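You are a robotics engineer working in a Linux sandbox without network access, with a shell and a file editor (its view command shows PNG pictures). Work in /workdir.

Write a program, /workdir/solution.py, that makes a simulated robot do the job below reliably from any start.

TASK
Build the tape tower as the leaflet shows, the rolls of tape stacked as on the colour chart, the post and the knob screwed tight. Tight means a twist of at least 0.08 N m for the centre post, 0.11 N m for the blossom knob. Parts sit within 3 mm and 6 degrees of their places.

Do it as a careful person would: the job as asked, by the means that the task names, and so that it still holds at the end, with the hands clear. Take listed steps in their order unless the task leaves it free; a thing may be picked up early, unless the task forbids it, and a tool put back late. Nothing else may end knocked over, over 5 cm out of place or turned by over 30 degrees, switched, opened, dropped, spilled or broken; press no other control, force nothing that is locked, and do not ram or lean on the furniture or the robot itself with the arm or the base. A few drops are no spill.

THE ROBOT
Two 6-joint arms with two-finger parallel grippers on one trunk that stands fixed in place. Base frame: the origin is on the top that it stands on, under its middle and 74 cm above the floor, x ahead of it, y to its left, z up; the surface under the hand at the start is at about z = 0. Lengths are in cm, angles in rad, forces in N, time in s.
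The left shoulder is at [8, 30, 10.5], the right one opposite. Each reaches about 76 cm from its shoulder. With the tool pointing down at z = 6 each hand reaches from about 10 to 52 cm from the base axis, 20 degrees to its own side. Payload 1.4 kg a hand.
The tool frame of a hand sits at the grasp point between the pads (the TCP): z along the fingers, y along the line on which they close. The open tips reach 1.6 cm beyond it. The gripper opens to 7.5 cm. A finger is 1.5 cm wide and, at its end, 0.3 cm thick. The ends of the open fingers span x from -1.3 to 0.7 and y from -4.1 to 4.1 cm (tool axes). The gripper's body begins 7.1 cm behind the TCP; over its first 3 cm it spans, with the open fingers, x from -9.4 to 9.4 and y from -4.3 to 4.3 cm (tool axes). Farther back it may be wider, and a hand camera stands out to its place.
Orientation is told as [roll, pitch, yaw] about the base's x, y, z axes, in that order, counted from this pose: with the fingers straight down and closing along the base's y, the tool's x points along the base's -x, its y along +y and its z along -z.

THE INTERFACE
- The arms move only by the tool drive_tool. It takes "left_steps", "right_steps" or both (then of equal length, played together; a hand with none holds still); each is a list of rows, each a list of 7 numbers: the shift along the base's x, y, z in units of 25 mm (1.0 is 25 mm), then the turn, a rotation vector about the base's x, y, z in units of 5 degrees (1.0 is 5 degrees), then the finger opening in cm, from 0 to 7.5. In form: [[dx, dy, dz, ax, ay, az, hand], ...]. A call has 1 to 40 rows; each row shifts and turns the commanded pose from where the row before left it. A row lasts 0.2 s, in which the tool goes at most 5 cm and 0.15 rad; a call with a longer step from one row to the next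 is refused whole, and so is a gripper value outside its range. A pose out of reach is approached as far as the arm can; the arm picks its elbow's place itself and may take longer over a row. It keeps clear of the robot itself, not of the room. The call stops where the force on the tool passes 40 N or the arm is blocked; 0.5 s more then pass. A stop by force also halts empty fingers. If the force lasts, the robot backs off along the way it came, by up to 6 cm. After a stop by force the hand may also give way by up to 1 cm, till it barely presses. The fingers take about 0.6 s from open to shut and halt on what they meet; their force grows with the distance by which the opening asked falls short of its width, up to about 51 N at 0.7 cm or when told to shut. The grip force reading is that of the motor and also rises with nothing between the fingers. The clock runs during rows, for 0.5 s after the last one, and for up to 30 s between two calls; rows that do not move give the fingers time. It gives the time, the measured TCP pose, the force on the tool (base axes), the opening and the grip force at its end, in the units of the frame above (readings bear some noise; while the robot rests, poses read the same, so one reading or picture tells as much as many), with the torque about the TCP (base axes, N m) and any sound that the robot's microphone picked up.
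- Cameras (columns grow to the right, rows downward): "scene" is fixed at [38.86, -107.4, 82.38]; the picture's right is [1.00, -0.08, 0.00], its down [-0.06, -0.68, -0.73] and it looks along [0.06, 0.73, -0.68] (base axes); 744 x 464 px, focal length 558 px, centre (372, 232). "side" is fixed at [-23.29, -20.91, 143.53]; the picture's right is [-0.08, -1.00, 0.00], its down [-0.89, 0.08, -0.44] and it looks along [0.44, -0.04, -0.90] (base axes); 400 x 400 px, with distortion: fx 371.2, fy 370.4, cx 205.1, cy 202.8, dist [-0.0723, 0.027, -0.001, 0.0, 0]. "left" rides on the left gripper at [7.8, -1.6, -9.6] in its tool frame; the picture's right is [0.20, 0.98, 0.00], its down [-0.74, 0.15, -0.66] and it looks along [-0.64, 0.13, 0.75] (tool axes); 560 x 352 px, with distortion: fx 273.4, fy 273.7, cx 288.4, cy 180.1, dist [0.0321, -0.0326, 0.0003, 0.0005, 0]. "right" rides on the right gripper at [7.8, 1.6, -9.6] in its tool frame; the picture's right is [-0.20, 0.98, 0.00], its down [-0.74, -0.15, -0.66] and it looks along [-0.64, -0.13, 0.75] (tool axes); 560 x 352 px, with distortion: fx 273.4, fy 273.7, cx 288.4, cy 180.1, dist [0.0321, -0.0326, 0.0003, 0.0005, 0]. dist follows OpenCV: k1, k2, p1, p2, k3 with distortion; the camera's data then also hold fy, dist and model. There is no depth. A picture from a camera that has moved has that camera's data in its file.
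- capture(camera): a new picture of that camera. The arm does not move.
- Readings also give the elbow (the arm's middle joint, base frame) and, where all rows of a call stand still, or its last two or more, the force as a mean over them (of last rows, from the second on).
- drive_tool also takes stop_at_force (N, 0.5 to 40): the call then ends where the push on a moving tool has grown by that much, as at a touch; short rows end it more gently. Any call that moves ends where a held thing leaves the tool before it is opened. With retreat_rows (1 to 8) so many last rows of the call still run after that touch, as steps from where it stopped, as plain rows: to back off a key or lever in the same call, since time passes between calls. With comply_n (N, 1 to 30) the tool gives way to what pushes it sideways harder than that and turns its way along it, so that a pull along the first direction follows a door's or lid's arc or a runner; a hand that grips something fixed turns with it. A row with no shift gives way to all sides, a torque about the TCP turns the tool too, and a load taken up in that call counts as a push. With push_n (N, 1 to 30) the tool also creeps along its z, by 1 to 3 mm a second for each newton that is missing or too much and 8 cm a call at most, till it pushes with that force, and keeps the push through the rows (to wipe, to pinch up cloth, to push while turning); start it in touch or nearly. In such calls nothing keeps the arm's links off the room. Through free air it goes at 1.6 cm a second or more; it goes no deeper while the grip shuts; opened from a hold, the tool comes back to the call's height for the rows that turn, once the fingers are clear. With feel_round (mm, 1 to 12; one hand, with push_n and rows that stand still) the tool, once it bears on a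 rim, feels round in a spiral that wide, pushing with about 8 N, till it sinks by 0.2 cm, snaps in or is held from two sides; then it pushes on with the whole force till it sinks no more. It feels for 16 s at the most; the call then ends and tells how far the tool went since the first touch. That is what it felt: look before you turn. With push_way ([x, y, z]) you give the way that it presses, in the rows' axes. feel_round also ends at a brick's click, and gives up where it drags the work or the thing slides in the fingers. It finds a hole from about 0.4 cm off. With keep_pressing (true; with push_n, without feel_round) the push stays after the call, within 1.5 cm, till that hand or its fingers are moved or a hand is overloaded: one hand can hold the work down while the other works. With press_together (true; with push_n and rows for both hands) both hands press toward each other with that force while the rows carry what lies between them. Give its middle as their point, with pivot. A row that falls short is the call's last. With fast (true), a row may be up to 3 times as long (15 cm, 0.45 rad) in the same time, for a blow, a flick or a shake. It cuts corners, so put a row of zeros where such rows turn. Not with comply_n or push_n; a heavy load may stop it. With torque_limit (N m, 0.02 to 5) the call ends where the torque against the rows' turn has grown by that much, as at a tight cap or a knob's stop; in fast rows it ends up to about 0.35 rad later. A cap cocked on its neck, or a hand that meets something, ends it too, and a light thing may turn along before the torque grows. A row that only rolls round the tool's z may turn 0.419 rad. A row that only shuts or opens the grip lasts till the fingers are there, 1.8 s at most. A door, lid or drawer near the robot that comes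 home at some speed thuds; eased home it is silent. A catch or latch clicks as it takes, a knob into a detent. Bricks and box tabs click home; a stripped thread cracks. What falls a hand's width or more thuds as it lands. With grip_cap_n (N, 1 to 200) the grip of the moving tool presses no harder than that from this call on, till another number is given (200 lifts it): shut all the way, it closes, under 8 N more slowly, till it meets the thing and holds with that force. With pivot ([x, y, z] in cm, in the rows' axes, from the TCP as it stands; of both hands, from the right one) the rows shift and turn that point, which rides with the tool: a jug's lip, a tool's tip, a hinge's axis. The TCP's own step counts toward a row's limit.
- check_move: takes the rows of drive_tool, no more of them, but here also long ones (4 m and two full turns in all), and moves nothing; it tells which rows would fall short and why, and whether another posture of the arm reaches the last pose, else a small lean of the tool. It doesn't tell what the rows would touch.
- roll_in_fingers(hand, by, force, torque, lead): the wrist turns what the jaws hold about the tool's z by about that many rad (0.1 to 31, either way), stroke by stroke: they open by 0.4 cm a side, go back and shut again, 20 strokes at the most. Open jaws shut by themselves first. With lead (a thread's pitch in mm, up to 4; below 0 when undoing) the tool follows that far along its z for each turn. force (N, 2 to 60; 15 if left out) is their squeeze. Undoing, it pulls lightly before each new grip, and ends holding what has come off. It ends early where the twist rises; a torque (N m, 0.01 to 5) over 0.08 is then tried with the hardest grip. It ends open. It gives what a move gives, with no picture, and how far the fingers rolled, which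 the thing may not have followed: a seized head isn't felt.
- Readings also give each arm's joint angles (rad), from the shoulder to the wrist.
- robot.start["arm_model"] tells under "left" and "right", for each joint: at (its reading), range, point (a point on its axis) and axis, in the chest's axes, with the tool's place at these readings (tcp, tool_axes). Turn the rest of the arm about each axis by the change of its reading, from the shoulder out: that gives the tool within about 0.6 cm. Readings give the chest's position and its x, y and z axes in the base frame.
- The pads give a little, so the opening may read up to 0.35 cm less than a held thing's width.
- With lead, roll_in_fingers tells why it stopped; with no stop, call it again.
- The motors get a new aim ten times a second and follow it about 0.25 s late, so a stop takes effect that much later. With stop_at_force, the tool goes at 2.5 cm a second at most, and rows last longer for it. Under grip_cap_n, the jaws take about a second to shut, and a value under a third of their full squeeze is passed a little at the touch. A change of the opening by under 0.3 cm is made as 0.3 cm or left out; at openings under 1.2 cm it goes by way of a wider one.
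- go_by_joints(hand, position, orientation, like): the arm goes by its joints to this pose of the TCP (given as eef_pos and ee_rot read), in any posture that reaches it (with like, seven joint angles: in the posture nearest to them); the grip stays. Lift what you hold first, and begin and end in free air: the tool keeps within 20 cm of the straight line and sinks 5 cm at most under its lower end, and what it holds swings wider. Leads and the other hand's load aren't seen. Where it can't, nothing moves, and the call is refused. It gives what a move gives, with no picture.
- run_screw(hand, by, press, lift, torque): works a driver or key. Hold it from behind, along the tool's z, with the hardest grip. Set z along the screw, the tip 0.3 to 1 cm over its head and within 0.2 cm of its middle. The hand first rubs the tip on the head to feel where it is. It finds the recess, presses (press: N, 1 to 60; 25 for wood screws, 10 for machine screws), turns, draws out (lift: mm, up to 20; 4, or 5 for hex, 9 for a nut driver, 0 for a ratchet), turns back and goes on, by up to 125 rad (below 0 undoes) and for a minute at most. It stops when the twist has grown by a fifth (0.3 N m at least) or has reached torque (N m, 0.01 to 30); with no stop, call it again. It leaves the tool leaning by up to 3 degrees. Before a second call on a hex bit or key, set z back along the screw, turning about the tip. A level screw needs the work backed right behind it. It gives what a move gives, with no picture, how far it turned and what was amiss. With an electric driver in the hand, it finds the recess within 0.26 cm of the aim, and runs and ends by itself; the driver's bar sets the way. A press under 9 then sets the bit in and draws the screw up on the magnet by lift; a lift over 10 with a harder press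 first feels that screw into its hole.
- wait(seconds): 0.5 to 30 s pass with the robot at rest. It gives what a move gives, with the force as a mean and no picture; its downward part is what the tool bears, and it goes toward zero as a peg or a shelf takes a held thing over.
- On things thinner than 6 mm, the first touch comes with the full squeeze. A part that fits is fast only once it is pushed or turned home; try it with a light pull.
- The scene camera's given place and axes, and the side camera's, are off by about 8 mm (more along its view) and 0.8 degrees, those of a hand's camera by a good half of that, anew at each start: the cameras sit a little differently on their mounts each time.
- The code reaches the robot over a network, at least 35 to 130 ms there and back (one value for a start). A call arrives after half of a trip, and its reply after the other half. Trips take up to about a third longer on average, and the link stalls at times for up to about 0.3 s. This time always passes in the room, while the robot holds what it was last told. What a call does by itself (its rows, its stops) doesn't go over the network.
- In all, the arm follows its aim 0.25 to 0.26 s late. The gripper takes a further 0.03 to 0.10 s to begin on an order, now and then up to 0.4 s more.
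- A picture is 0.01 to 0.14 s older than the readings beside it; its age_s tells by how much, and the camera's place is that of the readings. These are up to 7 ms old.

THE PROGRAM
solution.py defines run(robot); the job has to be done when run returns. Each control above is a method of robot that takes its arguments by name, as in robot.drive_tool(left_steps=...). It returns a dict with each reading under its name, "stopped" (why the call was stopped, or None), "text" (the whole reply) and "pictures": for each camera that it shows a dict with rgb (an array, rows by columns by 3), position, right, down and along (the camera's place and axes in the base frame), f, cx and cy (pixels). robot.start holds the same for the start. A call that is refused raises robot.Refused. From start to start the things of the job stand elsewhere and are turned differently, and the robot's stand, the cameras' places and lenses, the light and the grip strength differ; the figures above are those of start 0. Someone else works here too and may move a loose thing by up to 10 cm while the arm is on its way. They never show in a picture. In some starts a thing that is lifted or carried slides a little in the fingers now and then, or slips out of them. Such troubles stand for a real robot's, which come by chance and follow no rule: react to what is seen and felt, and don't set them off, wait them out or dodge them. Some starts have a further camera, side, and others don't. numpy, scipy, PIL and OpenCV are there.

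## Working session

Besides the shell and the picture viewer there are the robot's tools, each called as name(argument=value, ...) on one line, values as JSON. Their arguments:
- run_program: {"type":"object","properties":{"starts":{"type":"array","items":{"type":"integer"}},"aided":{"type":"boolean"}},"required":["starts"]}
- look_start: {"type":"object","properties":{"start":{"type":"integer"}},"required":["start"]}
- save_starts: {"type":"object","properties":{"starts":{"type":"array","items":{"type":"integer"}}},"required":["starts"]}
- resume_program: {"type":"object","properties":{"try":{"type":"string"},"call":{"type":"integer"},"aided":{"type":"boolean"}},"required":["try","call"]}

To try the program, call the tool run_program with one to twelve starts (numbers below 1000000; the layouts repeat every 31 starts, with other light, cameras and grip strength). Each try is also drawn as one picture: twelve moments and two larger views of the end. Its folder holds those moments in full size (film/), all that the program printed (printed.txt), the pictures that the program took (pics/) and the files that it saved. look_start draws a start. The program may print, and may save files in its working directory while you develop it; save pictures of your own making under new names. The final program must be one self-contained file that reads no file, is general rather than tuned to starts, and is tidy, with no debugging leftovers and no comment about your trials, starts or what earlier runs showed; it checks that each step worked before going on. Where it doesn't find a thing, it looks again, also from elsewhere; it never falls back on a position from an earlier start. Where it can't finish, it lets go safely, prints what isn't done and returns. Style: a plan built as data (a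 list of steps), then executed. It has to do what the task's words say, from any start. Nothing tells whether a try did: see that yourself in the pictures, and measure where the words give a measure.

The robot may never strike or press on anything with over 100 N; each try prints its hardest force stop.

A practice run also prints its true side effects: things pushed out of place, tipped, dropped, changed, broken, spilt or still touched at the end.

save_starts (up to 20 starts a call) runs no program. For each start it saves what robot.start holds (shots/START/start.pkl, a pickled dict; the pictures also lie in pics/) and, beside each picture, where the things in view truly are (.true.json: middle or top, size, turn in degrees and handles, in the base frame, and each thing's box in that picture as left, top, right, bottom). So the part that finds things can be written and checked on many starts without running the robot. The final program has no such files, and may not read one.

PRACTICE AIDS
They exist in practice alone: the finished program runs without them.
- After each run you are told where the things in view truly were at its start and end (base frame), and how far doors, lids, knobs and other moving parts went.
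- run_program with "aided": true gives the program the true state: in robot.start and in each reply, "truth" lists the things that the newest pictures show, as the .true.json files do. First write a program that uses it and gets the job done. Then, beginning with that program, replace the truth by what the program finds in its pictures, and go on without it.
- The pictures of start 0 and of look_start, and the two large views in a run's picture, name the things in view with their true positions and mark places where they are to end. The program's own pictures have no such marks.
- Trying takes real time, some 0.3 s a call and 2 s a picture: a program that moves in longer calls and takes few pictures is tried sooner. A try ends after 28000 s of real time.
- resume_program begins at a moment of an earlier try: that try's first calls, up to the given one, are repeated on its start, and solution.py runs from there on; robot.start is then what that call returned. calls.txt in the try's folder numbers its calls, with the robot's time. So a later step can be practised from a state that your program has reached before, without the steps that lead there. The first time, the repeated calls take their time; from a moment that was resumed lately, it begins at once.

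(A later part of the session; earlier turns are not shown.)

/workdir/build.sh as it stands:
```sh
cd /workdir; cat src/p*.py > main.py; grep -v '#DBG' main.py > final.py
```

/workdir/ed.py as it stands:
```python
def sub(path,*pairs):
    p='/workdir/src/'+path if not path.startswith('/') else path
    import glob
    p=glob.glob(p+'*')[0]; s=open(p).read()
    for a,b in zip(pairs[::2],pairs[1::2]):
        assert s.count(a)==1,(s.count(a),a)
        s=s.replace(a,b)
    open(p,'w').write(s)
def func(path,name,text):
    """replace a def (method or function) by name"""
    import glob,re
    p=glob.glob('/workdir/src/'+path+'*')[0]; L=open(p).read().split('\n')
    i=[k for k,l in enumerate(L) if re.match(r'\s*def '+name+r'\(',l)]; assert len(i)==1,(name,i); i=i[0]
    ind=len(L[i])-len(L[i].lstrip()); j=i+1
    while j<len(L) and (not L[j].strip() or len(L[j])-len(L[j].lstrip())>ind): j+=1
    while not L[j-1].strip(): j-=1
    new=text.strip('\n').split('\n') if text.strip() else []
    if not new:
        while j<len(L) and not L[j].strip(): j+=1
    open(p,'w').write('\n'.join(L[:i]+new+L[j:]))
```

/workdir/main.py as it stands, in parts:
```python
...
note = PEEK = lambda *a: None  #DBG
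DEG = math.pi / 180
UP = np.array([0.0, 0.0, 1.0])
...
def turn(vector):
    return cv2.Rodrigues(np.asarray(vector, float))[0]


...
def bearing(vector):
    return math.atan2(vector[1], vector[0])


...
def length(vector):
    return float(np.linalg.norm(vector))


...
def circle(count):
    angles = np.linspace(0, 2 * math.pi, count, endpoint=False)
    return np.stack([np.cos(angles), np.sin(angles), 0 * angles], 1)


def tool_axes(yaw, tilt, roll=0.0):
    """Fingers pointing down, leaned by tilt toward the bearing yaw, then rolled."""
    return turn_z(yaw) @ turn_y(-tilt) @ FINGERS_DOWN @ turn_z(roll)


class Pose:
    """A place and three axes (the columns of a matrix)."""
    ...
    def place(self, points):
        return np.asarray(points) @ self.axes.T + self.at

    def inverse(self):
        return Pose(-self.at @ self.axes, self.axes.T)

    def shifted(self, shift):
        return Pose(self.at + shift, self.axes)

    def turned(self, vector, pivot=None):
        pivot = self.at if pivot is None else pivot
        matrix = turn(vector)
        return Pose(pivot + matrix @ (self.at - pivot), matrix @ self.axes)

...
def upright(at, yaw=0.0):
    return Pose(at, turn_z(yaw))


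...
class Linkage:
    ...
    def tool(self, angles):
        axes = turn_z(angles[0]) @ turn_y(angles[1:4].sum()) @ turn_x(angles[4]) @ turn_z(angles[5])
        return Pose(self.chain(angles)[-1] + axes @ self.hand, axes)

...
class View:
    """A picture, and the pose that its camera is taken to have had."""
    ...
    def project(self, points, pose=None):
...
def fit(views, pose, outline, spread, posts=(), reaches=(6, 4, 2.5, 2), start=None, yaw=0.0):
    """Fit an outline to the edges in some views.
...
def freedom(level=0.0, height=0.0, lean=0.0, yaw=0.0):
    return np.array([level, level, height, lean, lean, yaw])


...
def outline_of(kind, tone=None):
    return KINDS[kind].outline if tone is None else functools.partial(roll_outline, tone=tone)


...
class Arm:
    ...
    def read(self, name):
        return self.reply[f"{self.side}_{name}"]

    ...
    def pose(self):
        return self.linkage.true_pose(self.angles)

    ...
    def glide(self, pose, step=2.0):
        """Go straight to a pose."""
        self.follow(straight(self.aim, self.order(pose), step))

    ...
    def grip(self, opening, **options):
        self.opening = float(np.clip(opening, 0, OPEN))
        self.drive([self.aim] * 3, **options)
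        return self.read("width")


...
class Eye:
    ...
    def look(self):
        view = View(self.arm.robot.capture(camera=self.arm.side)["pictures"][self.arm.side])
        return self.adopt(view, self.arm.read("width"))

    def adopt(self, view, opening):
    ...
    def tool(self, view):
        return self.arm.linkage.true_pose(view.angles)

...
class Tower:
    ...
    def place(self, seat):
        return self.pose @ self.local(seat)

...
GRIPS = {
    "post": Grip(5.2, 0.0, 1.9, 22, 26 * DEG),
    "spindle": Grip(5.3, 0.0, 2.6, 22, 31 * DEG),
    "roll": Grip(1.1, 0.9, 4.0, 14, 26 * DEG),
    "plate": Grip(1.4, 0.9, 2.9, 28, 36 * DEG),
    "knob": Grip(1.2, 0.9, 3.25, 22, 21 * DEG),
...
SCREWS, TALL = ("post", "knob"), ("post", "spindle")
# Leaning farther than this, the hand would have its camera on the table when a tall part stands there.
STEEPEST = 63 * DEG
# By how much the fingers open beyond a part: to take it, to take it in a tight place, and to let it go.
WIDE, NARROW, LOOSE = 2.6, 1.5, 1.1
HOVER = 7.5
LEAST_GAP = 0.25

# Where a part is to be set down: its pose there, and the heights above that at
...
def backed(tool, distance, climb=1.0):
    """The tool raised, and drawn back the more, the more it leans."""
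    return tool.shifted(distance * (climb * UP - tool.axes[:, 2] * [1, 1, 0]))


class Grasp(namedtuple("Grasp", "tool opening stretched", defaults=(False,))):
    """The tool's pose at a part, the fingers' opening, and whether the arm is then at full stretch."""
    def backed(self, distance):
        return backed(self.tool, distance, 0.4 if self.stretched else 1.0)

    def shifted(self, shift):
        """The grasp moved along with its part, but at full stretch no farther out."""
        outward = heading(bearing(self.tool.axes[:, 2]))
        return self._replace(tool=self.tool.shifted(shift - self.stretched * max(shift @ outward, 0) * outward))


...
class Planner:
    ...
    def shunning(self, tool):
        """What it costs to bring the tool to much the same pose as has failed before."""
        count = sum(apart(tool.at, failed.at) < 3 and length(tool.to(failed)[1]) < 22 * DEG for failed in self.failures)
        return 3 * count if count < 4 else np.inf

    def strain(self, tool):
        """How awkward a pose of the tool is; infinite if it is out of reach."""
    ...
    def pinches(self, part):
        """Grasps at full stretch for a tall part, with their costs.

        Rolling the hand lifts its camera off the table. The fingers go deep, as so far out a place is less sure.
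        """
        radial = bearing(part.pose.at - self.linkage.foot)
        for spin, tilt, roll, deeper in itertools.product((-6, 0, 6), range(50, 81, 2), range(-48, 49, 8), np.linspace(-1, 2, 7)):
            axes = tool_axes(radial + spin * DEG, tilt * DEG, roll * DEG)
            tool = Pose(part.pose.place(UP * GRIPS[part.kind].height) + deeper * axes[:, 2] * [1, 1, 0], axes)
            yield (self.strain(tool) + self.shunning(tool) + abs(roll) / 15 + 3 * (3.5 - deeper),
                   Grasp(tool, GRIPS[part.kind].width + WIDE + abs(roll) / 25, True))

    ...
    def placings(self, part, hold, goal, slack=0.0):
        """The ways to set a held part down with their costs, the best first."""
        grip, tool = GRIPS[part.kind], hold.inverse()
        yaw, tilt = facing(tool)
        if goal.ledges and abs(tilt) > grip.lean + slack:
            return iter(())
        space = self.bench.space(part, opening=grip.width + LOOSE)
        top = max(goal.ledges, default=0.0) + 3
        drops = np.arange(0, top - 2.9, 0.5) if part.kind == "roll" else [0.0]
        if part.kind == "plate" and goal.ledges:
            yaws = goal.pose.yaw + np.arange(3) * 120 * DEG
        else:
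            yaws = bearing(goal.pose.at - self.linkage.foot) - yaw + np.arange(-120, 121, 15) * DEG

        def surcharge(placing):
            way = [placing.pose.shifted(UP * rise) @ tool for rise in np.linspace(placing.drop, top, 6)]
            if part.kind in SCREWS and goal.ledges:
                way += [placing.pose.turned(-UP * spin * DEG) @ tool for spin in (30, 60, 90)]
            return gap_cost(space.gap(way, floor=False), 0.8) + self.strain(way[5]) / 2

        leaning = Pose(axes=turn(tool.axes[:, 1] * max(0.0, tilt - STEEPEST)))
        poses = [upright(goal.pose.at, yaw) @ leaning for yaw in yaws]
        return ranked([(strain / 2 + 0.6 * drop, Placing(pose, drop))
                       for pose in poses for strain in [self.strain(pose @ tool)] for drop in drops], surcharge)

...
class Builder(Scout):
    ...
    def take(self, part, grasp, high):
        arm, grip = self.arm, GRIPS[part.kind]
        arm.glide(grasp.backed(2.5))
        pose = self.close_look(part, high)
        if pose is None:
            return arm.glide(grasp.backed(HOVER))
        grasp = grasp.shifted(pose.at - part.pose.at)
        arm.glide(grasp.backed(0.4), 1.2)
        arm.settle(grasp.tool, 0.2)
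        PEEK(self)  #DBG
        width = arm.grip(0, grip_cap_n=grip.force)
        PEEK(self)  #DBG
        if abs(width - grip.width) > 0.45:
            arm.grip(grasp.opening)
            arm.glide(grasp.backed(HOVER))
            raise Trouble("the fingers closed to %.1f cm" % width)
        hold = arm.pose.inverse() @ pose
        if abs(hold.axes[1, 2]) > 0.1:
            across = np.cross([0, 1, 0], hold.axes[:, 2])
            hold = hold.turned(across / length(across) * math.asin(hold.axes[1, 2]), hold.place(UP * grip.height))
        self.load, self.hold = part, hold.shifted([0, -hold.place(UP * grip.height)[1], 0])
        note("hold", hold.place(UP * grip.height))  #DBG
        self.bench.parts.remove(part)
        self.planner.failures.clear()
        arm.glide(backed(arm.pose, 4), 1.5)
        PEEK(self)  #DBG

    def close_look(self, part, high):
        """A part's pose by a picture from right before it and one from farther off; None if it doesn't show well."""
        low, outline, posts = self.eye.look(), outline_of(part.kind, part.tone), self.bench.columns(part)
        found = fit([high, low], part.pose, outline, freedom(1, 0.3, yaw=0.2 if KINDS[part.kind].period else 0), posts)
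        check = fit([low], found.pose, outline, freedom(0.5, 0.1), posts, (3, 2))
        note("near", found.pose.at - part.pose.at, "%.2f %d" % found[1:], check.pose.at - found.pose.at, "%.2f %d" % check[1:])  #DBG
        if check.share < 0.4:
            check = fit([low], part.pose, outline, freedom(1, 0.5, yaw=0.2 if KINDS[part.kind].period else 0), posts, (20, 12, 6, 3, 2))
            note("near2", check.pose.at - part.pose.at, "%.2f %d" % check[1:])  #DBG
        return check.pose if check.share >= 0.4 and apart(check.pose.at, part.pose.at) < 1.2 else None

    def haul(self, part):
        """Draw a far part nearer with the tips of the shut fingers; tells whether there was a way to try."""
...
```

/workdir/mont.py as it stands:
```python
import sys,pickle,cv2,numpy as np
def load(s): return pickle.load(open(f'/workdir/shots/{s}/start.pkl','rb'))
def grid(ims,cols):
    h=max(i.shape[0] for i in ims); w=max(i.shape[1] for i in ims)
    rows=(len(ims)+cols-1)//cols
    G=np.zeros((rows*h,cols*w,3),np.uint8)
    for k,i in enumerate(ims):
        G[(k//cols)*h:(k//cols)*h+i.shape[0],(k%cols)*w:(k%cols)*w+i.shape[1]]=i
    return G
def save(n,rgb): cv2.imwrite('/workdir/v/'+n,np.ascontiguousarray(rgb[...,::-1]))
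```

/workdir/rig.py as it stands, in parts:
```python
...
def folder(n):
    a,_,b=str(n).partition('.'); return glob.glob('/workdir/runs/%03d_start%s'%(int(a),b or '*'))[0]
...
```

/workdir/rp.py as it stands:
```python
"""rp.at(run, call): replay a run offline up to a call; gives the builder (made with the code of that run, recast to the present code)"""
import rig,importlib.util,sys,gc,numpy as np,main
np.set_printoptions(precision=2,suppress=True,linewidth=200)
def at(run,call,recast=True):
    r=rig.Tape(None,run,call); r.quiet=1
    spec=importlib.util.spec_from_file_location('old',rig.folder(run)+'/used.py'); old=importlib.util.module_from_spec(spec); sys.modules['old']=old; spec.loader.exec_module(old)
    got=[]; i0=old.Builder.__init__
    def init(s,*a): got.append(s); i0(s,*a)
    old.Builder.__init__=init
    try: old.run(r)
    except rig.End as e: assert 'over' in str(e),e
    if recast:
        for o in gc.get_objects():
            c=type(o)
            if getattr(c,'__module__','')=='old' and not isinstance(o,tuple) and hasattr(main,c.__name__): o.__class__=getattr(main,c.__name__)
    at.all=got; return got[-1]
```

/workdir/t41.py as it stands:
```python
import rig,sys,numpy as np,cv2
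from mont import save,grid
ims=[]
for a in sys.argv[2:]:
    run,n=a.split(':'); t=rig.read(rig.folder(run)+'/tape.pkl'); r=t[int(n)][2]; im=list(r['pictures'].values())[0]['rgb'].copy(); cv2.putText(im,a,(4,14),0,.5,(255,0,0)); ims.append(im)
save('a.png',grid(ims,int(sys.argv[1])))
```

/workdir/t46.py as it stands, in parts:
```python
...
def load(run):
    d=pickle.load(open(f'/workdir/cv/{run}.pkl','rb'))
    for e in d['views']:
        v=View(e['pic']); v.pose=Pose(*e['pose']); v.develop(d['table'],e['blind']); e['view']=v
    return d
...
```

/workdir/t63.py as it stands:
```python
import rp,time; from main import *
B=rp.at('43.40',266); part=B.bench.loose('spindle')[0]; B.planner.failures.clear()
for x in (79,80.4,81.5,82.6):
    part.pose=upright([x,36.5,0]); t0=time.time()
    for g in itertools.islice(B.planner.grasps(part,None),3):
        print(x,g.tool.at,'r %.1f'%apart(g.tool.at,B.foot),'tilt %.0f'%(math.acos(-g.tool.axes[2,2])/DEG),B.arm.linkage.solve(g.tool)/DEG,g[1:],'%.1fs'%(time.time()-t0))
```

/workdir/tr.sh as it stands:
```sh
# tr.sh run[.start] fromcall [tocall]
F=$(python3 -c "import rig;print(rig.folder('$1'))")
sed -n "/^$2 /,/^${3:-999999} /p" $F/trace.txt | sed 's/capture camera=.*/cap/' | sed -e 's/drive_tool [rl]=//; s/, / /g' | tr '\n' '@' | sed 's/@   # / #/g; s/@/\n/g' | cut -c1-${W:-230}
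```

```bash
cd /workdir && export OMP_NUM_THREADS=1 OPENBLAS_NUM_THREADS=1; cat > /tmp/e.py <<'E'
from ed import *
sub('p7','but at full stretch no farther out.','but at full stretch only sideways.','self.stretched * max(shift @ outward, 0) * outward','self.stretched * (shift @ outward) * outward','3 * (3.5 - deeper)','4 * (3.5 - deeper)')
E
PYTHONPATH=/workdir:$PYTHONPATH python3 /tmp/e.py; sh build.sh; python3 t63.py; cat xd.py stub.py; cat resume.json
```

```text
79 [80.89 36.87  5.3 ] r 75.2 tilt 74 [  6.49  76.75  14.83   9.25  -5.81 -42.71] (6.800000000000001, True) 0.3s
79 [80.9  36.87  5.3 ] r 75.2 tilt 76 [  6.47  74.83  20.47   3.51  -5.87 -42.56] (6.800000000000001, True) 0.4s
79 [80.93 36.67  5.3 ] r 75.2 tilt 76 [  7.82  76.69  16.73   5.35   1.25 -40.77] (6.800000000000001, True) 0.4s
80.4 [81.83 36.78  5.3 ] r 76.1 tilt 76 [  6.72  82.21   6.45  10.14  -5.55 -50.47] (7.12, True) 0.3s
80.4 [81.86 36.63  5.3 ] r 76.1 tilt 78 [  8.11  82.94   6.8    7.04   1.64 -48.78] (7.12, True) 0.3s
80.4 [81.35 36.68  5.3 ] r 75.6 tilt 76 [  6.27  77.95  14.16   6.7   -5.98 -42.59] (6.800000000000001, True) 0.3s
81.5 [81.5 36.5  5.3] r 75.8 tilt 76 [  6.1   79.22  11.6    8.    -6.07 -42.61] (6.800000000000001, True) 0.3s
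81.5 [81.5 36.5  5.3] r 75.8 tilt 76 [  6.51  78.02  14.97   5.82  -5.68 -50.51] (7.12, True) 0.4s
81.5 [81.5 36.5  5.3] r 75.8 tilt 80 [  9.59  81.88  10.73   2.3    9.1  -47.54] (7.12, True) 0.4s
82.6 [81.65 36.32  5.3 ] r 75.9 tilt 76 [  5.93  80.85   8.27   9.7   -6.17 -42.64] (6.800000000000001, True) 0.2s
82.6 [81.65 36.32  5.3 ] r 75.9 tilt 76 [  6.34  79.2   12.58   7.03  -5.77 -50.53] (7.12, True) 0.3s
82.6 [81.62 36.52  5.3 ] r 75.9 tilt 80 [  9.61  83.65   7.13   4.13   9.18 -47.52] (7.12, True) 0.3s
import sys; sys.path.insert(0,'/workdir')
import main,rig,numpy as np,traceback,gc,json,importlib.util,os
np.set_printoptions(precision=2,suppress=True,linewidth=200)
def catch_up(r,run):
    """replay the tape with the code that made it, then hand the state to the present code"""
    spec=importlib.util.spec_from_file_location('old',rig.folder(run)+'/used.py'); old=importlib.util.module_from_spec(spec); sys.modules['old']=old; spec.loader.exec_module(old)
    old.note=r.note; now={}; c0=old.carry_out
    def co(b,step): now.update(b=b,name=step.name); return c0(b,step)
    old.carry_out=co; robot,r.robot=r.robot,None
    try: old.run(r)
    except rig.End as e: assert 'over' in str(e),e
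    r.robot=robot; r.n-=1; r.note('SWITCH')
    for o in gc.get_objects():
        c=type(o)
        if getattr(c,'__module__','')=='old' and not isinstance(o,tuple) and hasattr(main,c.__name__): o.__class__=getattr(main,c.__name__)
    b=now['b']
    if not hasattr(b.eye,'latest'): b.eye.latest=b.eye.views[-1]; b.eye.stop_learning()
    plan=main.make_plan(); k=[s.name for s in plan].index(now['name'])
    return b,plan[k:]
def run(robot):
    r=robot if isinstance(robot,rig.Tape) else rig.wrap(robot)
    main.note=r.note
    try:
        if r.robot and len(r.past)>1:
            b,plan=catch_up(r,json.load(open('/workdir/resume.json'))[0])
            if os.path.exists('/workdir/hook.py'):
                import hook; plan=hook.hook(b,plan,r)
            return main.execute(b,plan)
        return main.run(r)
    except Exception: r.note('CRASH',traceback.format_exc()); raise
import sys; sys.path.insert(0,"/workdir")
from xd import run as _r
def run(robot): _r(robot)
["43.40",266]
```

resume_program(try="043_start40", call=266)

```text
start 40: the program ran to its end; ended at 431 s after 36 calls; force stops 0; side effects: none; picture: runs/045_start40/film.png
truly, at the start (base frame, cm): wooden spindle middle [37.0, 34.9, 3.8], turned 93.0 degrees; wooden spindle middle [59.3, 14.7, 3.8], turned -105.0 degrees; wooden spindle middle [82.6, 37.1, 3.8], turned -7.0 degrees; red tape roll middle [57.6, 59.0, 0.8], turned -37.0 degrees; orange tape roll middle [19.5, 6.2, 0.8], turned 124.0 degrees; yellow tape roll middle [75.7, 38.4, 0.8], turned -40.0 degrees; white tape roll middle [2.7, 17.4, 0.8], turned 111.0 degrees; blue tape roll middle [48.7, 10.1, 0.8], turned -4.0 degrees; teal tape roll middle [51.6, 34.9, 0.8], turned -48.0 degrees; green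 tape roll middle [14.1, 13.8, 0.8], turned 69.0 degrees; grey tape roll middle [42.0, 45.0, 0.8], turned 64.0 degrees; black tape roll middle [55.0, 26.2, 0.8], turned 41.0 degrees; brown tape roll middle [24.8, 33.6, 0.8], turned -131.0 degrees; purple tape roll middle [24.1, 17.4, 0.8], turned 161.0 degrees; pink tape roll middle [44.6, 2.2, 0.8], turned -145.0 degrees; pink top plate middle [32.1, -2.6, 1.0], turned 48.0 degrees
truly, at the end (base frame, cm): wooden spindle middle [46.3, 23.2, 5.8], turned 72.0 degrees; wooden spindle middle [40.4, 17.3, 5.8], turned -80.0 degrees; wooden spindle middle [45.5, 35.7, 1.4], turned 51.0 degrees; red tape roll middle [57.6, 59.0, 0.8], turned -37.0 degrees; orange tape roll middle [19.5, 6.2, 0.8], turned 124.0 degrees; yellow tape roll middle [75.7, 38.4, 0.8], turned -40.0 degrees; white tape roll middle [2.7, 17.4, 0.8], turned 111.0 degrees; blue tape roll middle [48.7, 10.1, 0.8], turned -4.0 degrees; teal tape roll middle [51.6, 34.9, 0.8], turned -48.0 degrees; green tape roll middle [14.1, 13.8, 0.8], turned 69.0 degrees; grey tape roll middle [42.0, 45.0, 0.8], turned 64.0 degrees; black tape roll middle [55.0, 26.2, 0.8], turned 41.0 degrees; brown tape roll middle [24.8, 33.6, 0.8], turned -131.0 degrees; purple tape roll middle [24.1, 17.4, 0.8], turned 161.0 degrees; pink tape roll middle [44.6, 2.2, 0.8], turned -145.0 degrees; pink top plate middle [32.1, -2.6, 1.0], turned 48.0 degrees
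```

```bash
cd /workdir && export OMP_NUM_THREADS=1 OPENBLAS_NUM_THREADS=1; sh tr.sh 45.40 266 | cut -c1-280
```

```text
266 check_move l=n6 d[40.52 20.53 -4.29] r[-8.4 -47.6 23.5] w5.2 #fetch spindle [80.51 36.49  0.  ] r 75 [21.22 70.82] 5.2 False #SWITCH #seat Seat(kind='spindle' peg=1 height=2.0 colour=None)
267 check_move l=n6 d[42.18 20.95 -4.49] r[-21.5 -53.4 30.6] w6.8 #fetch spindle [80.51 36.49  0.  ] r 75 [22.45 75.73] 6.800000000000001 False
268 n16 d[35.02 19.56 -1.53] r[-21.4 -53.4 30.8] w6.8 -> t398.1 [74.98 35.61 11.08] F[-1.5 0.0 0.6] T[-0.02 0.07 0.0] w6.79/0.2
269 cap #hover True [-0.12  0.01 -0.1 ]
270 check_move l=n4 d[7.15 1.42 -3.05] r[0.1 -0.0 0.0] w6.8
271 n3 d[4.76 0.96 -2.07] r[0.0 -0.0 0.0] w6.8 -> t399.9 [79.98 36.67 9.28] F[-11.2 -1.1 1.1] T[-0.03 -0.08 -0.01] w6.79/0.1
272 cap #near [-0.13  0.02 -0.13] 0.33 34 [0. 0. 0.] 0.00 0 #near2 [ 1.34  0.35 -0.05] 0.55 28
273 n3 d[-4.77 -0.93 1.97] r[-0.0 0.0 -0.0] w6.8 -> t401.4 [75.15 36.03 10.57] F[6.7 0.9 -1.9] T[0.01 0.05 -0.01] w6.79/0.1
274 check_move l=n3 d[7.49 1.47 -2.94] r[-7.6 -1.7 1.2] w7.1 #fetch spindle [80.39 36.5  -0.1 ] r 75 [26.03 75.52] 7.12 False
275 n3 d[0.33 0.08 0.02] r[-7.7 -1.7 1.3] w7.1 -> t403.6 [75.45 35.96 11.23] F[2.6 -0.8 0.6] T[0.03 0.11 0.05] w7.1/0.0
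276 cap #hover True [-0.    0.05 -0.06]
277 check_move l=n4 d[7.15 1.43 -3.02] r[0.1 -0.0 0.0] w7.1
278 n3 d[4.76 0.97 -2.03] r[0.0 -0.0 0.0] w7.1 -> t405.4 [80.22 36.75 9.24] F[-8.4 -1.1 0.3] T[0.03 -0.06 0.02] w7.1/0.0
279 cap #near [ 0.01  0.06 -0.08] 0.37 38 [ 0.09 -0.08  0.  ] 0.02 1 #near2 [ 0.86 -0.08  0.2 ] 0.56 29
280 n2 d[2.05 0.15 -0.63] r[-0.0 -0.0 -0.0] w7.1 -> t406.7 [82.22 36.78 8.53] F[-10.3 0.1 1.0] T[0.02 -0.09 0.04] w7.1/0.1
281 n1 d[0.45 0.27 -0.31] r[-0.1 0.0 0.3] w7.1 -> t407.5 [82.67 37.02 8.2] F[-4.8 -1.0 1.1] T[0.02 -0.1 -0.01] w7.1/0.0
282 cap #PEEK [81.87 36.56  5.31] [  6.47  81.53   8.11   8.82  -5.9  -50.48]
283 n3 d[0.0 0.0 0.0] r[0.0 0.0 0.0] w0.0 grip_cap_n=22 -> t411.1 [82.87 37.2 9.7] F[1.5 0.2 0.7] T[-0.03 0.05 0.0] w2.69/20.0
284 cap #PEEK [82.16 36.74  6.79] [  6.6   81.35   7.23   7.62  -5.89 -50.77] #hold [ 1.13  1.14 -0.64]
285 n5 d[-3.72 -0.8 5.61] r[0.1 -2.6 -0.0] w0.0 -> t412.9 [78.87 36.51 12.82] F[9.5 1.2 -0.9] T[0.0 0.05 0.01] w2.69/20.6
286 cap #PEEK [78.13 36.05  9.94] [  6.32  59.32  42.88  -5.    -6.34 -50.72] #aside [39. 36.  0.]
287 n16 d[-36.77 0.48 -2.37] r[43.2 25.6 -13.0] w0.0 -> t417.0 [42.09 36.67 10.7] F[3.6 0.8 0.8] T[-0.05 0.11 -0.05] w2.66/19.9
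288 cap #inhand [ 0.06 -0.04 -0.  ] [0.3 0.1 0. ] 0.05 2 [ 0.01 -0.04  0.09] [0.1 0.1 0. ] 0.10 4
289 n2 d[-0.01 -0.01 -1.8] r[-0.0 0.0 -0.0] w0.0 -> t418.7 [42.17 36.75 9.31] F[-0.4 0.2 1.6] T[-0.03 0.08 -0.01] w2.66/20.3
290 n1 d[0.06 0.17 -0.29] r[0.1 -0.3 -0.1] w0.0 -> t419.5 [42.21 36.94 8.95] F[-0.2 -2.3 2.3] T[0.0 0.06 0.04] w2.66/19.8 #low [-0.02  0.04  0.64] -0.09
291 n1 d[0.01 -0.02 -0.31] r[-0.1 0.0 0.3] w0.0 -> t420.4 [42.26 36.96 8.84] F[-0.1 -0.1 0.3] T[-0.01 -0.01 0.0] w2.66/20.1 #low [0.08 0.03 0.51] 0.09
292 n1 d[-0.04 -0.04 -0.33] r[0.0 0.4 -0.1] w0.0 -> t421.2 [42.27 36.95 8.81] F[-0.6 0.2 1.5] T[-0.01 0.1 -0.02] w2.66/19.9 #low [0.1  0.03 0.47] 0.38
293 n1 d[-0.05 -0.03 -0.33] r[-0.0 0.5 -0.0] w0.0 -> t422.2 [42.44 36.98 8.81] F[-1.4 -1.1 -0.6] T[0.03 -0.04 -0.03] w2.66/19.7 #low [0.33 0.07 0.45] 0.69
294 n1 d[-0.22 -0.06 -0.36] r[-0.1 0.9 -0.0] w0.0 -> t423.1 [42.42 37.03 8.77] F[-1.9 -1.1 1.2] T[0.01 0.04 0.02] w2.66/19.8 #low [0.29 0.12 0.42] 1.01
295 n1 d[0.0 0.0 -0.3] r[0.0 0.0 0.0] w0.0 -> t423.9 [42.57 37.1 8.74] F[1.5 -0.8 2.1] T[-0.04 0.18 0.04] w2.66/19.5 #low [0.49 0.2  0.37] 1.26
296 n1 d[0.0 0.0 0.46] r[0.0 0.0 0.0] w0.0 -> t424.9 [42.49 37.05 8.77] F[2.0 -0.1 -2.0] T[0.0 -0.08 0.05] w2.66/19.2
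297 n3 d[0.0 0.0 0.0] r[0.0 0.0 0.0] w5.2 -> t426.3 [42.15 36.95 8.31] F[0.9 0.6 -0.2] T[-0.01 -0.07 0.01] w5.16/0.1
298 n4 d[-4.16 -0.75 5.25] r[0.0 -0.7 -0.1] w5.2 -> t427.8 [37.78 36.05 12.99] F[2.5 1.3 1.7] T[-0.09 0.04 -0.01] w5.16/0.1
299 cap
300 check_move l=n5 d[3.6 0.67 -7.17] r[-8.5 46.7 0.2] w5.2 #fetch spindle [39.37 36.14  0.  ] r 34 [10.42 15.  ] 5.2 True
301 n9 d[1.72 0.34 0.33] r[-8.5 46.7 0.2] w5.2 -> t430.7 [39.52 36.42 13.49] F[-3.2 -0.7 -1.2] T[0.03 -0.06 -0.04] w5.16/0.1
302 cap #hover False [0. 0. 0.]
```

```bash
cd /workdir && export OMP_NUM_THREADS=1 OPENBLAS_NUM_THREADS=1; python3 t41.py 3 45.40:282 45.40:284 45.40:286 45.40:288 45.40:299 45.40:302 && echo ok
```

```text
ok
```

View /workdir/v/a.png

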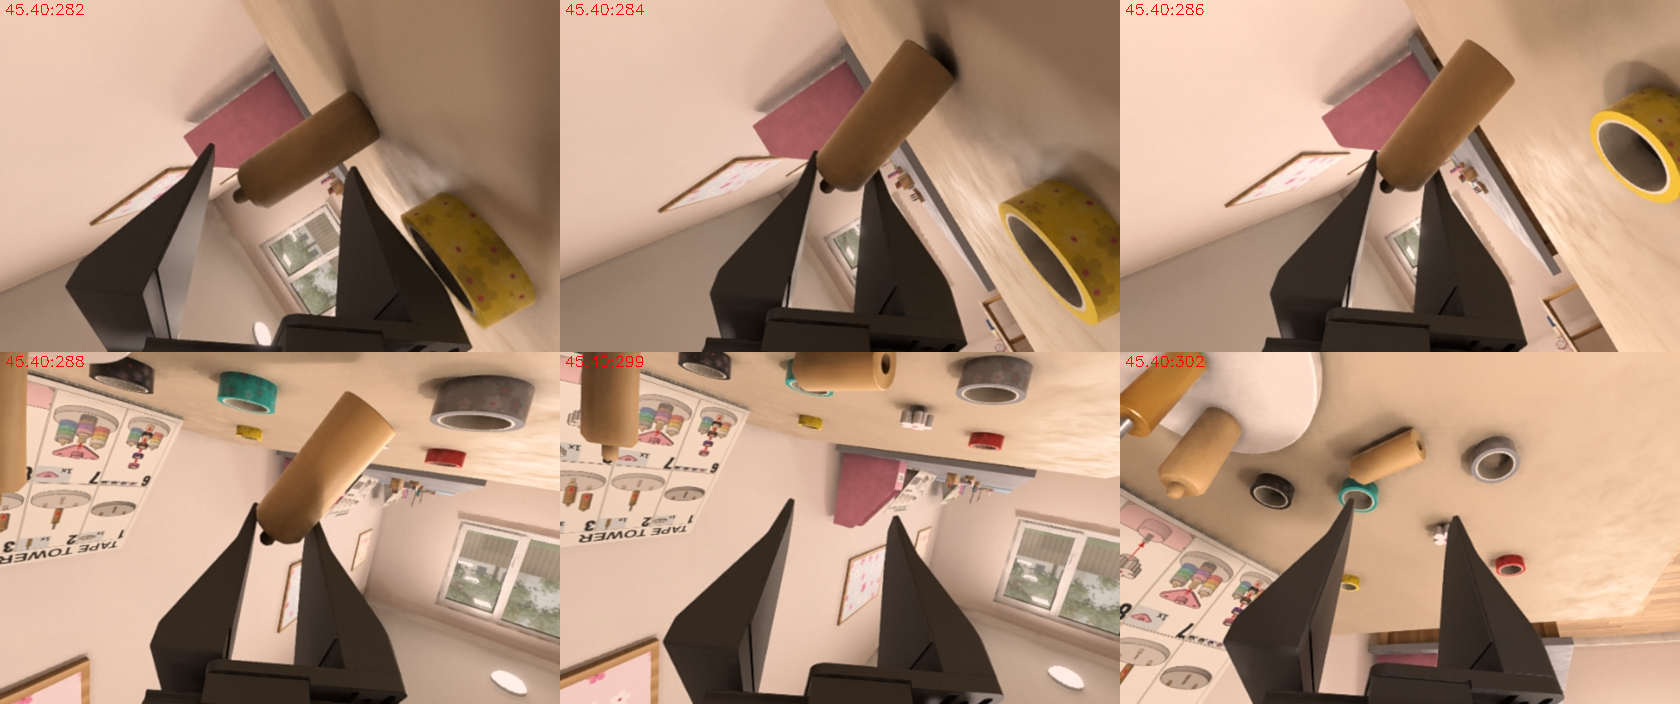

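```bash
cd /workdir && export OMP_NUM_THREADS=1 OPENBLAS_NUM_THREADS=1; cat > t62.py <<'E'
import rp,rig,sys,pickle,time; from main import *
from mont import save,grid
run='45.40'
t=rig.read(rig.folder(run)+'/tape.pkl'); print(len(t))
B=rp.at('43.40',266)
def V(n):
    w=next(t[k][2] for k in range(n,0,-1) if 'time' in t[k][2] and t[k][0]=='drive_tool')
    return B.eye.adopt(View(t[n][2]['pictures'][B.arm.side]),w[B.arm.side+'_width'])
v=V(282); tool=B.eye.tool(v); f=fit([v],upright([81.8,36.4,0]),spindle_outline,freedom(2,.5),[],(20,12,6,3,2)); print(f.pose.at,f[1:])
h0=tool.inverse()@upright([81.25,36.5,0]); print('h0',h0.place(UP*5.3),h0.axes[:,2], (tool.inverse()@f.pose).place(UP*5.3))
ims=[]
for n in (284,286,288):
    v=V(n); tool=B.eye.tool(v); t0=time.time()
    across=np.cross([0,1,0],h0.axes[:,2]); across/=length(across); full=math.asin(h0.axes[1,2]); g=h0.place(UP*5.3)
    fits=[]
    for share in (0,.25,.5,.75,1):
      for down in (0,1.2):
        h=h0.turned(across*full*share,g).shifted(-g); h=h.shifted(-down*h.axes[:,2])
        f=fit([v],tool@h,spindle_outline,freedom(1,1,.1,.1),[],(20,12,6,3,2)); fits.append(f)
        H=tool.inverse()@f.pose
        print(n,share,down,'%.2f %d'%f[1:],H.place(UP*5.3),H.axes[:,2])
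    best=max(fits,key=lambda f:f.count); print(time.time()-t0)
    im=v.rgb.astype(np.uint8).copy(); S=3
    im=cv2.resize(im,None,fx=S,fy=S,interpolation=cv2.INTER_CUBIC)
    for P,o in ((best.pose,spindle_outline),):
      for p in v.project(P.place(o(P.inverse().place(v.pose.at)).points)): cv2.circle(im,tuple(((p+.5)*S-.5).round().astype(int).tolist()),2,(0,255,0),-1)
    ims.append(im[:660,650:1250])
save('a.png',grid(ims,3))
E
python3 t62.py
```

```text
303
[82.41 36.52  0.39] (0.6346153846153846, 33)
h0 [ 0.18  0.17 -0.5 ] [-0.65 -0.72 -0.23] [-0.1  -0.44  0.52]
284 0 0 0.07 3 [-0.42  0.49 -0.29] [-0.67 -0.71 -0.24]
284 0 1.2 0.02 1 [0.87 0.74 0.4 ] [-0.65 -0.73 -0.23]
284 0.25 0 0.33 13 [ 0.24 -0.36  0.09] [-0.82 -0.49 -0.3 ]
284 0.25 1.2 0.54 25 [1.2  0.21 0.47] [-0.84 -0.47 -0.26]
284 0.5 0 0.49 20 [ 0.49 -0.16  0.2 ] [-0.86 -0.45 -0.23]
284 0.5 1.2 0.45 20 [1.28 0.15 0.08] [-0.85 -0.45 -0.27]
284 0.75 0 0.42 17 [-0.2  -0.27  0.67] [-0.91 -0.41 -0.09]
284 0.75 1.2 0.12 5 [ 1.31  0.23 -0.43] [-0.91 -0.21 -0.36]
284 1 0 0.07 3 [-0.02  0.42 -0.02] [-0.94  0.06 -0.34]
284 1 1.2 0.07 3 [0.67 0.24 0.3 ] [-0.94  0.03 -0.34]
0.07122564315795898
286 0 0 0.03 1 [-0.19  0.27 -0.28] [-0.66 -0.71 -0.24]
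286 0 1.2 0.10 4 [ 1.17 -0.01 -0.26] [-0.61 -0.76 -0.24]
286 0.25 0 0.35 14 [ 0.19 -0.39 -0.05] [-0.83 -0.47 -0.3 ]
286 0.25 1.2 0.65 30 [1.19 0.23 0.49] [-0.85 -0.46 -0.24]
286 0.5 0 0.46 19 [ 0.48 -0.16  0.23] [-0.85 -0.46 -0.25]
286 0.5 1.2 0.72 33 [1.21 0.21 0.37] [-0.86 -0.44 -0.24]
286 0.75 0 0.43 18 [ 0.33 -0.18  0.31] [-0.87 -0.44 -0.21]
286 0.75 1.2 0.16 7 [1.23 0.29 0.14] [-0.92 -0.23 -0.32]
286 1 0 0.03 1 [ 0.3  -0.03  0.07] [-0.94 -0.   -0.34]
286 1 1.2 0.02 1 [1.24 0.03 0.42] [-0.94  0.   -0.34]
0.0676882266998291
288 0 0 0.12 5 [ 0.62 -0.12  0.58] [-0.6  -0.78 -0.15]
288 0 1.2 0.07 3 [0.83 0.83 0.33] [-0.64 -0.73 -0.22]
288 0.25 0 0.28 11 [ 0.23 -0.44 -0.09] [-0.82 -0.47 -0.32]
288 0.25 1.2 0.17 7 [ 1.45 -0.16 -0.31] [-0.74 -0.62 -0.25]
288 0.5 0 0.30 11 [ 0.59 -0.52 -0.87] [-0.83 -0.46 -0.32]
288 0.5 1.2 0.50 22 [ 1.32  0.04 -0.1 ] [-0.85 -0.46 -0.26]
288 0.75 0 0.35 14 [ 0.79 -0.26 -0.55] [-0.86 -0.44 -0.27]
288 0.75 1.2 0.45 20 [ 1.38 -0.03 -0.53] [-0.83 -0.45 -0.32]
288 1 0 0.07 3 [ 0.03  0.37 -0.07] [-0.94  0.01 -0.34]
288 1 1.2 0.08 3 [ 1.32  0.19 -0.08] [-0.94  0.05 -0.35]
0.07034850120544434
```

```bash
cd /workdir && export OMP_NUM_THREADS=1 OPENBLAS_NUM_THREADS=1; cat > /tmp/e.py <<'E'
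from ed import *
sub('p7','''# Leaning farther than this, the hand would have its camera on the table when a tall part stands there.
STEEPEST = 63 * DEG
''','','''LEAST_GAP = 0.25
''','''LEAST_GAP, LOWEST_CAMERA = 0.25, 2.4
''','''        leaning = Pose(axes=turn(tool.axes[:, 1] * max(0.0, tilt - STEEPEST)))
''','''        camera = tool.place(self.bench.eye.given.at)
        leaning = Pose().turned(np.cross(camera, UP) * max(0.0, LOWEST_CAMERA - camera[2]) / length(camera[:2]) ** 2)
''','''        """The ways to set a held part down with their costs, the best first."""''','''        """The ways to set a held part down with their costs, the best first. It leans if the camera would be too low."""''',
'''part.pose.place(UP * GRIPS[part.kind].height) + deeper''','''part.pose.place(UP * (GRIPS[part.kind].height - abs(roll) / 45)) + deeper''')
sub('p8','''        if abs(hold.axes[1, 2]) > 0.1:
            across = np.cross([0, 1, 0], hold.axes[:, 2])
            hold = hold.turned(across / length(across) * math.asin(hold.axes[1, 2]), hold.place(UP * grip.height))
''','','''        arm.glide(backed(arm.pose, 4), 1.5)
        PEEK(self)  #DBG
''','''        arm.glide(backed(arm.pose, 4), 1.5)
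        if grasp.stretched:
            self.see_skew()

    def see_skew(self):
        """Find how a pinched part sits: the fingers turn it by some of their roll, and ride up on it."""
        view = self.eye.look()
        tool, outline = self.eye.tool(view), outline_of(self.load.kind)
        starts = [tool @ self.hold.shifted([down, 0, 0]).turned(UP * spin * DEG, np.zeros(3))
                  for spin in range(-48, 49, 8) for down in (-0.6, 0, 0.6, 1.2)]
        found = max((fit([view], start, outline, freedom(1, 1, 0.1), (), (20, 12, 6, 3, 2)) for start in starts),
                    key=lambda each: each.count)
        self.hold = tool.inverse() @ found.pose
        note("skew", self.hold.place(UP * 5.3), self.hold.axes[:, 2], "%.2f %d" % found[1:])  #DBG
''')
E
PYTHONPATH=/workdir:$PYTHONPATH python3 /tmp/e.py; sh build.sh; python3 t63.py
```

```text
79 [80.87 36.87  4.41] r 75.2 tilt 72 [  6.51  80.57   7.35  14.91  -5.74 -42.85] (6.800000000000001, True) 0.4s
79 [80.38 36.77  4.41] r 74.7 tilt 70 [  6.5   79.34   8.13  17.37  -5.7  -43.01] (6.800000000000001, True) 0.6s
79 [80.42 36.63  4.41] r 74.7 tilt 72 [  7.82  78.01  12.57  12.21   1.2  -40.58] (6.800000000000001, True) 0.6s
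80.4 [80.87 36.59  4.41] r 75.1 tilt 72 [  6.28  80.13   8.26  14.45  -5.87 -42.9 ] (6.800000000000001, True) 0.5s
80.4 [80.4  36.5   4.41] r 74.7 tilt 70 [  6.26  79.18   8.46  17.21  -5.83 -43.06] (6.800000000000001, True) 0.7s
80.4 [80.4  36.5   4.41] r 74.7 tilt 72 [  6.24  75.5   17.62   9.72  -5.91 -42.91] (6.800000000000001, True) 0.7s
81.5 [81.01 36.51  4.23] r 75.3 tilt 76 [  9.6   82.62   8.01   8.36   8.95 -46.8 ] (7.12, True) 0.5s
81.5 [80.57 36.32  4.41] r 74.8 tilt 72 [  6.07  76.64  15.32  10.88  -6.   -42.94] (6.800000000000001, True) 0.5s
81.5 [80.55 36.42  4.41] r 74.8 tilt 72 [  7.64  79.27  10.01  13.5    1.2  -40.58] (6.800000000000001, True) 0.5s
```

```bash
cd /workdir && export OMP_NUM_THREADS=1 OPENBLAS_NUM_THREADS=1; cat > /tmp/e.py <<'E'
from ed import *
func('p7','pinches','''    def pinches(self, part):
        """Grasps at full stretch for a tall part, with their costs.

        Rolling the hand lifts its camera off the table. The fingers go deep, as so far out a place is less sure.
        """
        radial, grip = bearing(part.pose.at - self.linkage.foot), GRIPS[part.kind]
        for spin, tilt, roll in itertools.product((-6, 0, 6), range(50, 81, 2), range(-48, 49, 8)):
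            axes = tool_axes(radial + spin * DEG, tilt * DEG, roll * DEG)
            for deeper, lower in itertools.product(np.linspace(-1, 2, 7), (0, 0.5, 1)):
                tool = Pose(part.pose.place(UP * (grip.height - lower)) + deeper * axes[:, 2] * [1, 1, 0], axes)
                yield (self.strain(tool) + self.shunning(tool) + abs(roll) / 15 + 4 * (4 - deeper) - 2 * lower,
                       Grasp(tool, grip.width + WIDE + abs(roll) / 25, True))
''')
E
PYTHONPATH=/workdir:$PYTHONPATH python3 /tmp/e.py; sh build.sh; python3 t63.py
```

```text
79 [80.87 36.87  4.3 ] r 75.2 tilt 72 [  6.51  80.51   7.74  14.59  -5.74 -42.85] (6.800000000000001, True) 1.0s
79 [80.89 36.87  4.8 ] r 75.2 tilt 74 [  6.49  76.89  15.68   8.25  -5.81 -42.71] (6.800000000000001, True) 1.0s
79 [80.91 36.67  4.8 ] r 75.2 tilt 74 [  7.81  79.54  10.33  10.91   1.22 -40.68] (6.800000000000001, True) 1.0s
80.4 [81.83 36.78  5.3 ] r 76.1 tilt 76 [  6.72  82.21   6.45  10.14  -5.55 -50.47] (7.12, True) 1.1s
80.4 [81.86 36.63  5.3 ] r 76.1 tilt 78 [  8.11  82.94   6.8    7.04   1.64 -48.78] (7.12, True) 1.1s
80.4 [81.35 36.68  5.3 ] r 75.6 tilt 76 [  6.27  77.95  14.16   6.7   -5.98 -42.59] (6.800000000000001, True) 1.1s
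81.5 [81.5 36.5  5.3] r 75.8 tilt 76 [  6.1   79.22  11.6    8.    -6.07 -42.61] (6.800000000000001, True) 1.0s
81.5 [81.5 36.5  4.8] r 75.8 tilt 80 [  9.59  82.18  11.27   1.47   9.1  -47.54] (7.12, True) 1.1s
81.5 [81.03 36.41  4.8 ] r 75.3 tilt 74 [  6.08  77.7   14.04   9.09  -6.04 -42.78] (6.800000000000001, True) 1.2s
82.6 [81.65 36.32  5.3 ] r 75.9 tilt 76 [  5.93  80.85   8.27   9.7   -6.17 -42.64] (6.800000000000001, True) 0.6s
82.6 [81.62 36.52  4.8 ] r 75.9 tilt 80 [  9.61  83.82   7.93   3.17   9.18 -47.52] (7.12, True) 0.6s
82.6 [81.65 36.32  5.3 ] r 75.9 tilt 76 [  6.34  79.2   12.58   7.03  -5.77 -50.53] (7.12, True) 0.7s
```

resume_program(try="043_start40", call=266)

```text
start 40: the program ran to its end; ended at 426 s after 23 calls; force stops 0; side effects: none; picture: runs/046_start40/film.png
truly, at the start (base frame, cm): wooden spindle middle [37.0, 34.9, 3.8], turned 93.0 degrees; wooden spindle middle [59.3, 14.7, 3.8], turned -105.0 degrees; wooden spindle middle [82.6, 37.1, 3.8], turned -7.0 degrees; red tape roll middle [57.6, 59.0, 0.8], turned -37.0 degrees; orange tape roll middle [19.5, 6.2, 0.8], turned 124.0 degrees; yellow tape roll middle [75.7, 38.4, 0.8], turned -40.0 degrees; white tape roll middle [2.7, 17.4, 0.8], turned 111.0 degrees; blue tape roll middle [48.7, 10.1, 0.8], turned -4.0 degrees; teal tape roll middle [51.6, 34.9, 0.8], turned -48.0 degrees; green tape roll middle [14.1, 13.8, 0.8], turned 69.0 degrees; grey tape roll middle [42.0, 45.0, 0.8], turned 64.0 degrees; black tape roll middle [55.0, 26.2, 0.8], turned 41.0 degrees; brown tape roll middle [24.8, 33.6, 0.8], turned -131.0 degrees; purple tape roll middle [24.1, 17.4, 0.8], turned 161.0 degrees; pink tape roll middle [44.6, 2.2, 0.8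], turned -145.0 degrees; pink top plate middle [32.1, -2.6, 1.0], turned 48.0 degrees
truly, at the end (base frame, cm): wooden spindle middle [46.3, 23.2, 5.8], turned 72.0 degrees; wooden spindle middle [40.4, 17.3, 5.8], turned -80.0 degrees; wooden spindle middle [83.9, 36.8, 3.8], turned -48.0 degrees; red tape roll middle [57.6, 59.0, 0.8], turned -37.0 degrees; orange tape roll middle [19.5, 6.2, 0.8], turned 124.0 degrees; yellow tape roll middle [75.7, 38.4, 0.8], turned -40.0 degrees; white tape roll middle [2.7, 17.4, 0.8], turned 111.0 degrees; teal tape roll middle [51.6, 34.9, 0.8], turned -48.0 degrees; green tape roll middle [14.1, 13.8, 0.8], turned 69.0 degrees; grey tape roll middle [42.0, 45.0, 0.8], turned 64.0 degrees; black tape roll middle [55.0, 26.2, 0.8], turned 41.0 degrees; brown tape roll middle [24.8, 33.6, 0.8], turned -131.0 degrees; purple tape roll middle [24.1, 17.4, 0.8], turned 161.0 degrees; pink tape roll middle [44.6, 2.2, 0.8], turned -145.0 degrees; pink top plate middle [32.1, -2.6, 1.0], turned 48.0 degrees; centre post middle [41.7, 21.9, 6.9], turned -123.0 degrees
Trouble while trying to fetch: the fingers closed to 0.0 cm
```

```bash
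cd /workdir && export OMP_NUM_THREADS=1 OPENBLAS_NUM_THREADS=1; sh tr.sh 46.40 266 | cut -c1-280
```

```text
266 check_move l=n6 d[40.52 20.53 -4.29] r[-8.4 -47.6 23.5] w5.2 #fetch spindle [80.51 36.49  0.  ] r 75 [21.22 70.82] 5.2 False #SWITCH #seat Seat(kind='spindle' peg=1 height=2.0 colour=None)
267 check_move l=n6 d[42.18 20.95 -4.49] r[-21.5 -53.4 30.6] w6.8 #fetch spindle [80.51 36.49  0.  ] r 75 [22.45 75.73] 6.800000000000001 False
268 n16 d[35.02 19.56 -1.53] r[-21.4 -53.4 30.8] w6.8 -> t398.9 [75.01 35.6 11.24] F[3.1 0.4 0.4] T[-0.03 0.09 -0.03] w6.79/0.2
269 cap #hover True [-0.13  0.02 -0.09]
270 check_move l=n4 d[7.15 1.43 -3.04] r[0.1 -0.0 0.0] w6.8
271 n3 d[4.76 0.97 -2.06] r[0.1 -0.0 0.0] w6.8 -> t400.8 [80.0 36.6 9.28] F[-12.8 -1.6 1.3] T[-0.03 -0.09 0.01] w6.79/0.1
272 cap #near [-0.16  0.02 -0.1 ] 0.32 33 [0. 0. 0.] 0.00 0 #near2 [ 1.33  0.37 -0.07] 0.59 30
273 n3 d[-4.77 -0.93 1.97] r[-0.0 0.0 -0.0] w6.8 -> t402.3 [75.16 35.96 10.68] F[5.8 0.8 -1.3] T[0.02 0.06 -0.02] w6.79/0.1
274 check_move l=n3 d[7.1 1.37 -3.49] r[-0.3 1.9 0.0] w6.8 #fetch spindle [80.38 36.51 -0.09] r 75 [24.02 73.6 ] 6.800000000000001 False
275 n2 d[0.01 -0.01 -0.53] r[-0.4 2.0 0.0] w6.8 -> t405.7 [75.13 35.9 10.46] F[6.7 0.6 -1.0] T[-0.01 0.07 -0.04] w6.79/0.0
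276 cap #hover True [-0.01 -0.06 -0.01]
277 check_move l=n7 d[6.13 1.09 -2.64] r[85.6 13.9 -31.4] w7.1 #fetch spindle [80.37 36.44 -0.1 ] r 75 [-21.85  68.73] 7.12 False
278 n19 d[-0.93 1.24 0.31] r[85.6 14.0 -31.5] w7.1 -> t413.6 [74.19 37.28 10.47] F[9.4 0.6 -0.9] T[0.01 0.09 0.05] w7.1/0.0
279 cap #hover True [-0.02 -0.01  0.01]
280 check_move l=n4 d[7.06 -0.15 -2.94] r[-0.1 -0.1 -0.0] w7.1
281 n3 d[4.71 -0.11 -1.96] r[-0.0 -0.0 -0.0] w7.1 -> t415.4 [78.85 37.06 8.96] F[-12.8 0.5 0.6] T[0.01 -0.1 0.04] w7.1/0.1
282 cap #near [ 1.01 -0.28  0.13] 0.42 31 [-0.25  0.13 -0.  ] 0.72 26
283 n2 d[1.98 -0.18 -0.69] r[-0.0 -0.0 -0.0] w7.1 -> t416.7 [80.81 36.8 8.23] F[-8.3 -1.2 0.1] T[-0.01 -0.08 -0.02] w7.1/0.1
284 n1 d[0.46 -0.08 -0.23] r[-0.1 0.2 -0.1] w7.1 -> t417.6 [81.34 36.7 8.11] F[-4.1 0.2 -0.4] T[0.0 -0.04 -0.04] w7.1/0.2
285 cap #PEEK [80.44 36.28  5.45] [ 3.13 76.95 11.72 15.89  2.42 48.05]
286 n3 d[0.0 0.0 0.0] r[0.0 0.0 0.0] w0.0 grip_cap_n=22 -> t422.2 [81.29 36.67 7.72] F[-0.6 0.5 -0.3] T[0.0 0.03 -0.01] w0.0/6.8
287 cap #PEEK [80.37 36.25  5.07] [ 3.16 77.36 11.21 16.6   2.61 47.86]
288 n3 d[0.0 0.0 0.0] r[0.0 0.0 0.0] w7.1 -> t424.0 [81.29 36.64 7.69] F[-1.9 1.1 -1.0] T[0.03 0.01 0.0] w7.1/0.0
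289 n4 d[-7.15 0.22 3.03] r[0.2 -0.1 0.1] w7.1 -> t425.6 [74.23 36.62 10.33] F[9.1 0.3 -1.1] T[-0.03 0.05 -0.03] w7.1/0.0 #TROUBLE fetch the fingers closed to 0.0 cm
```

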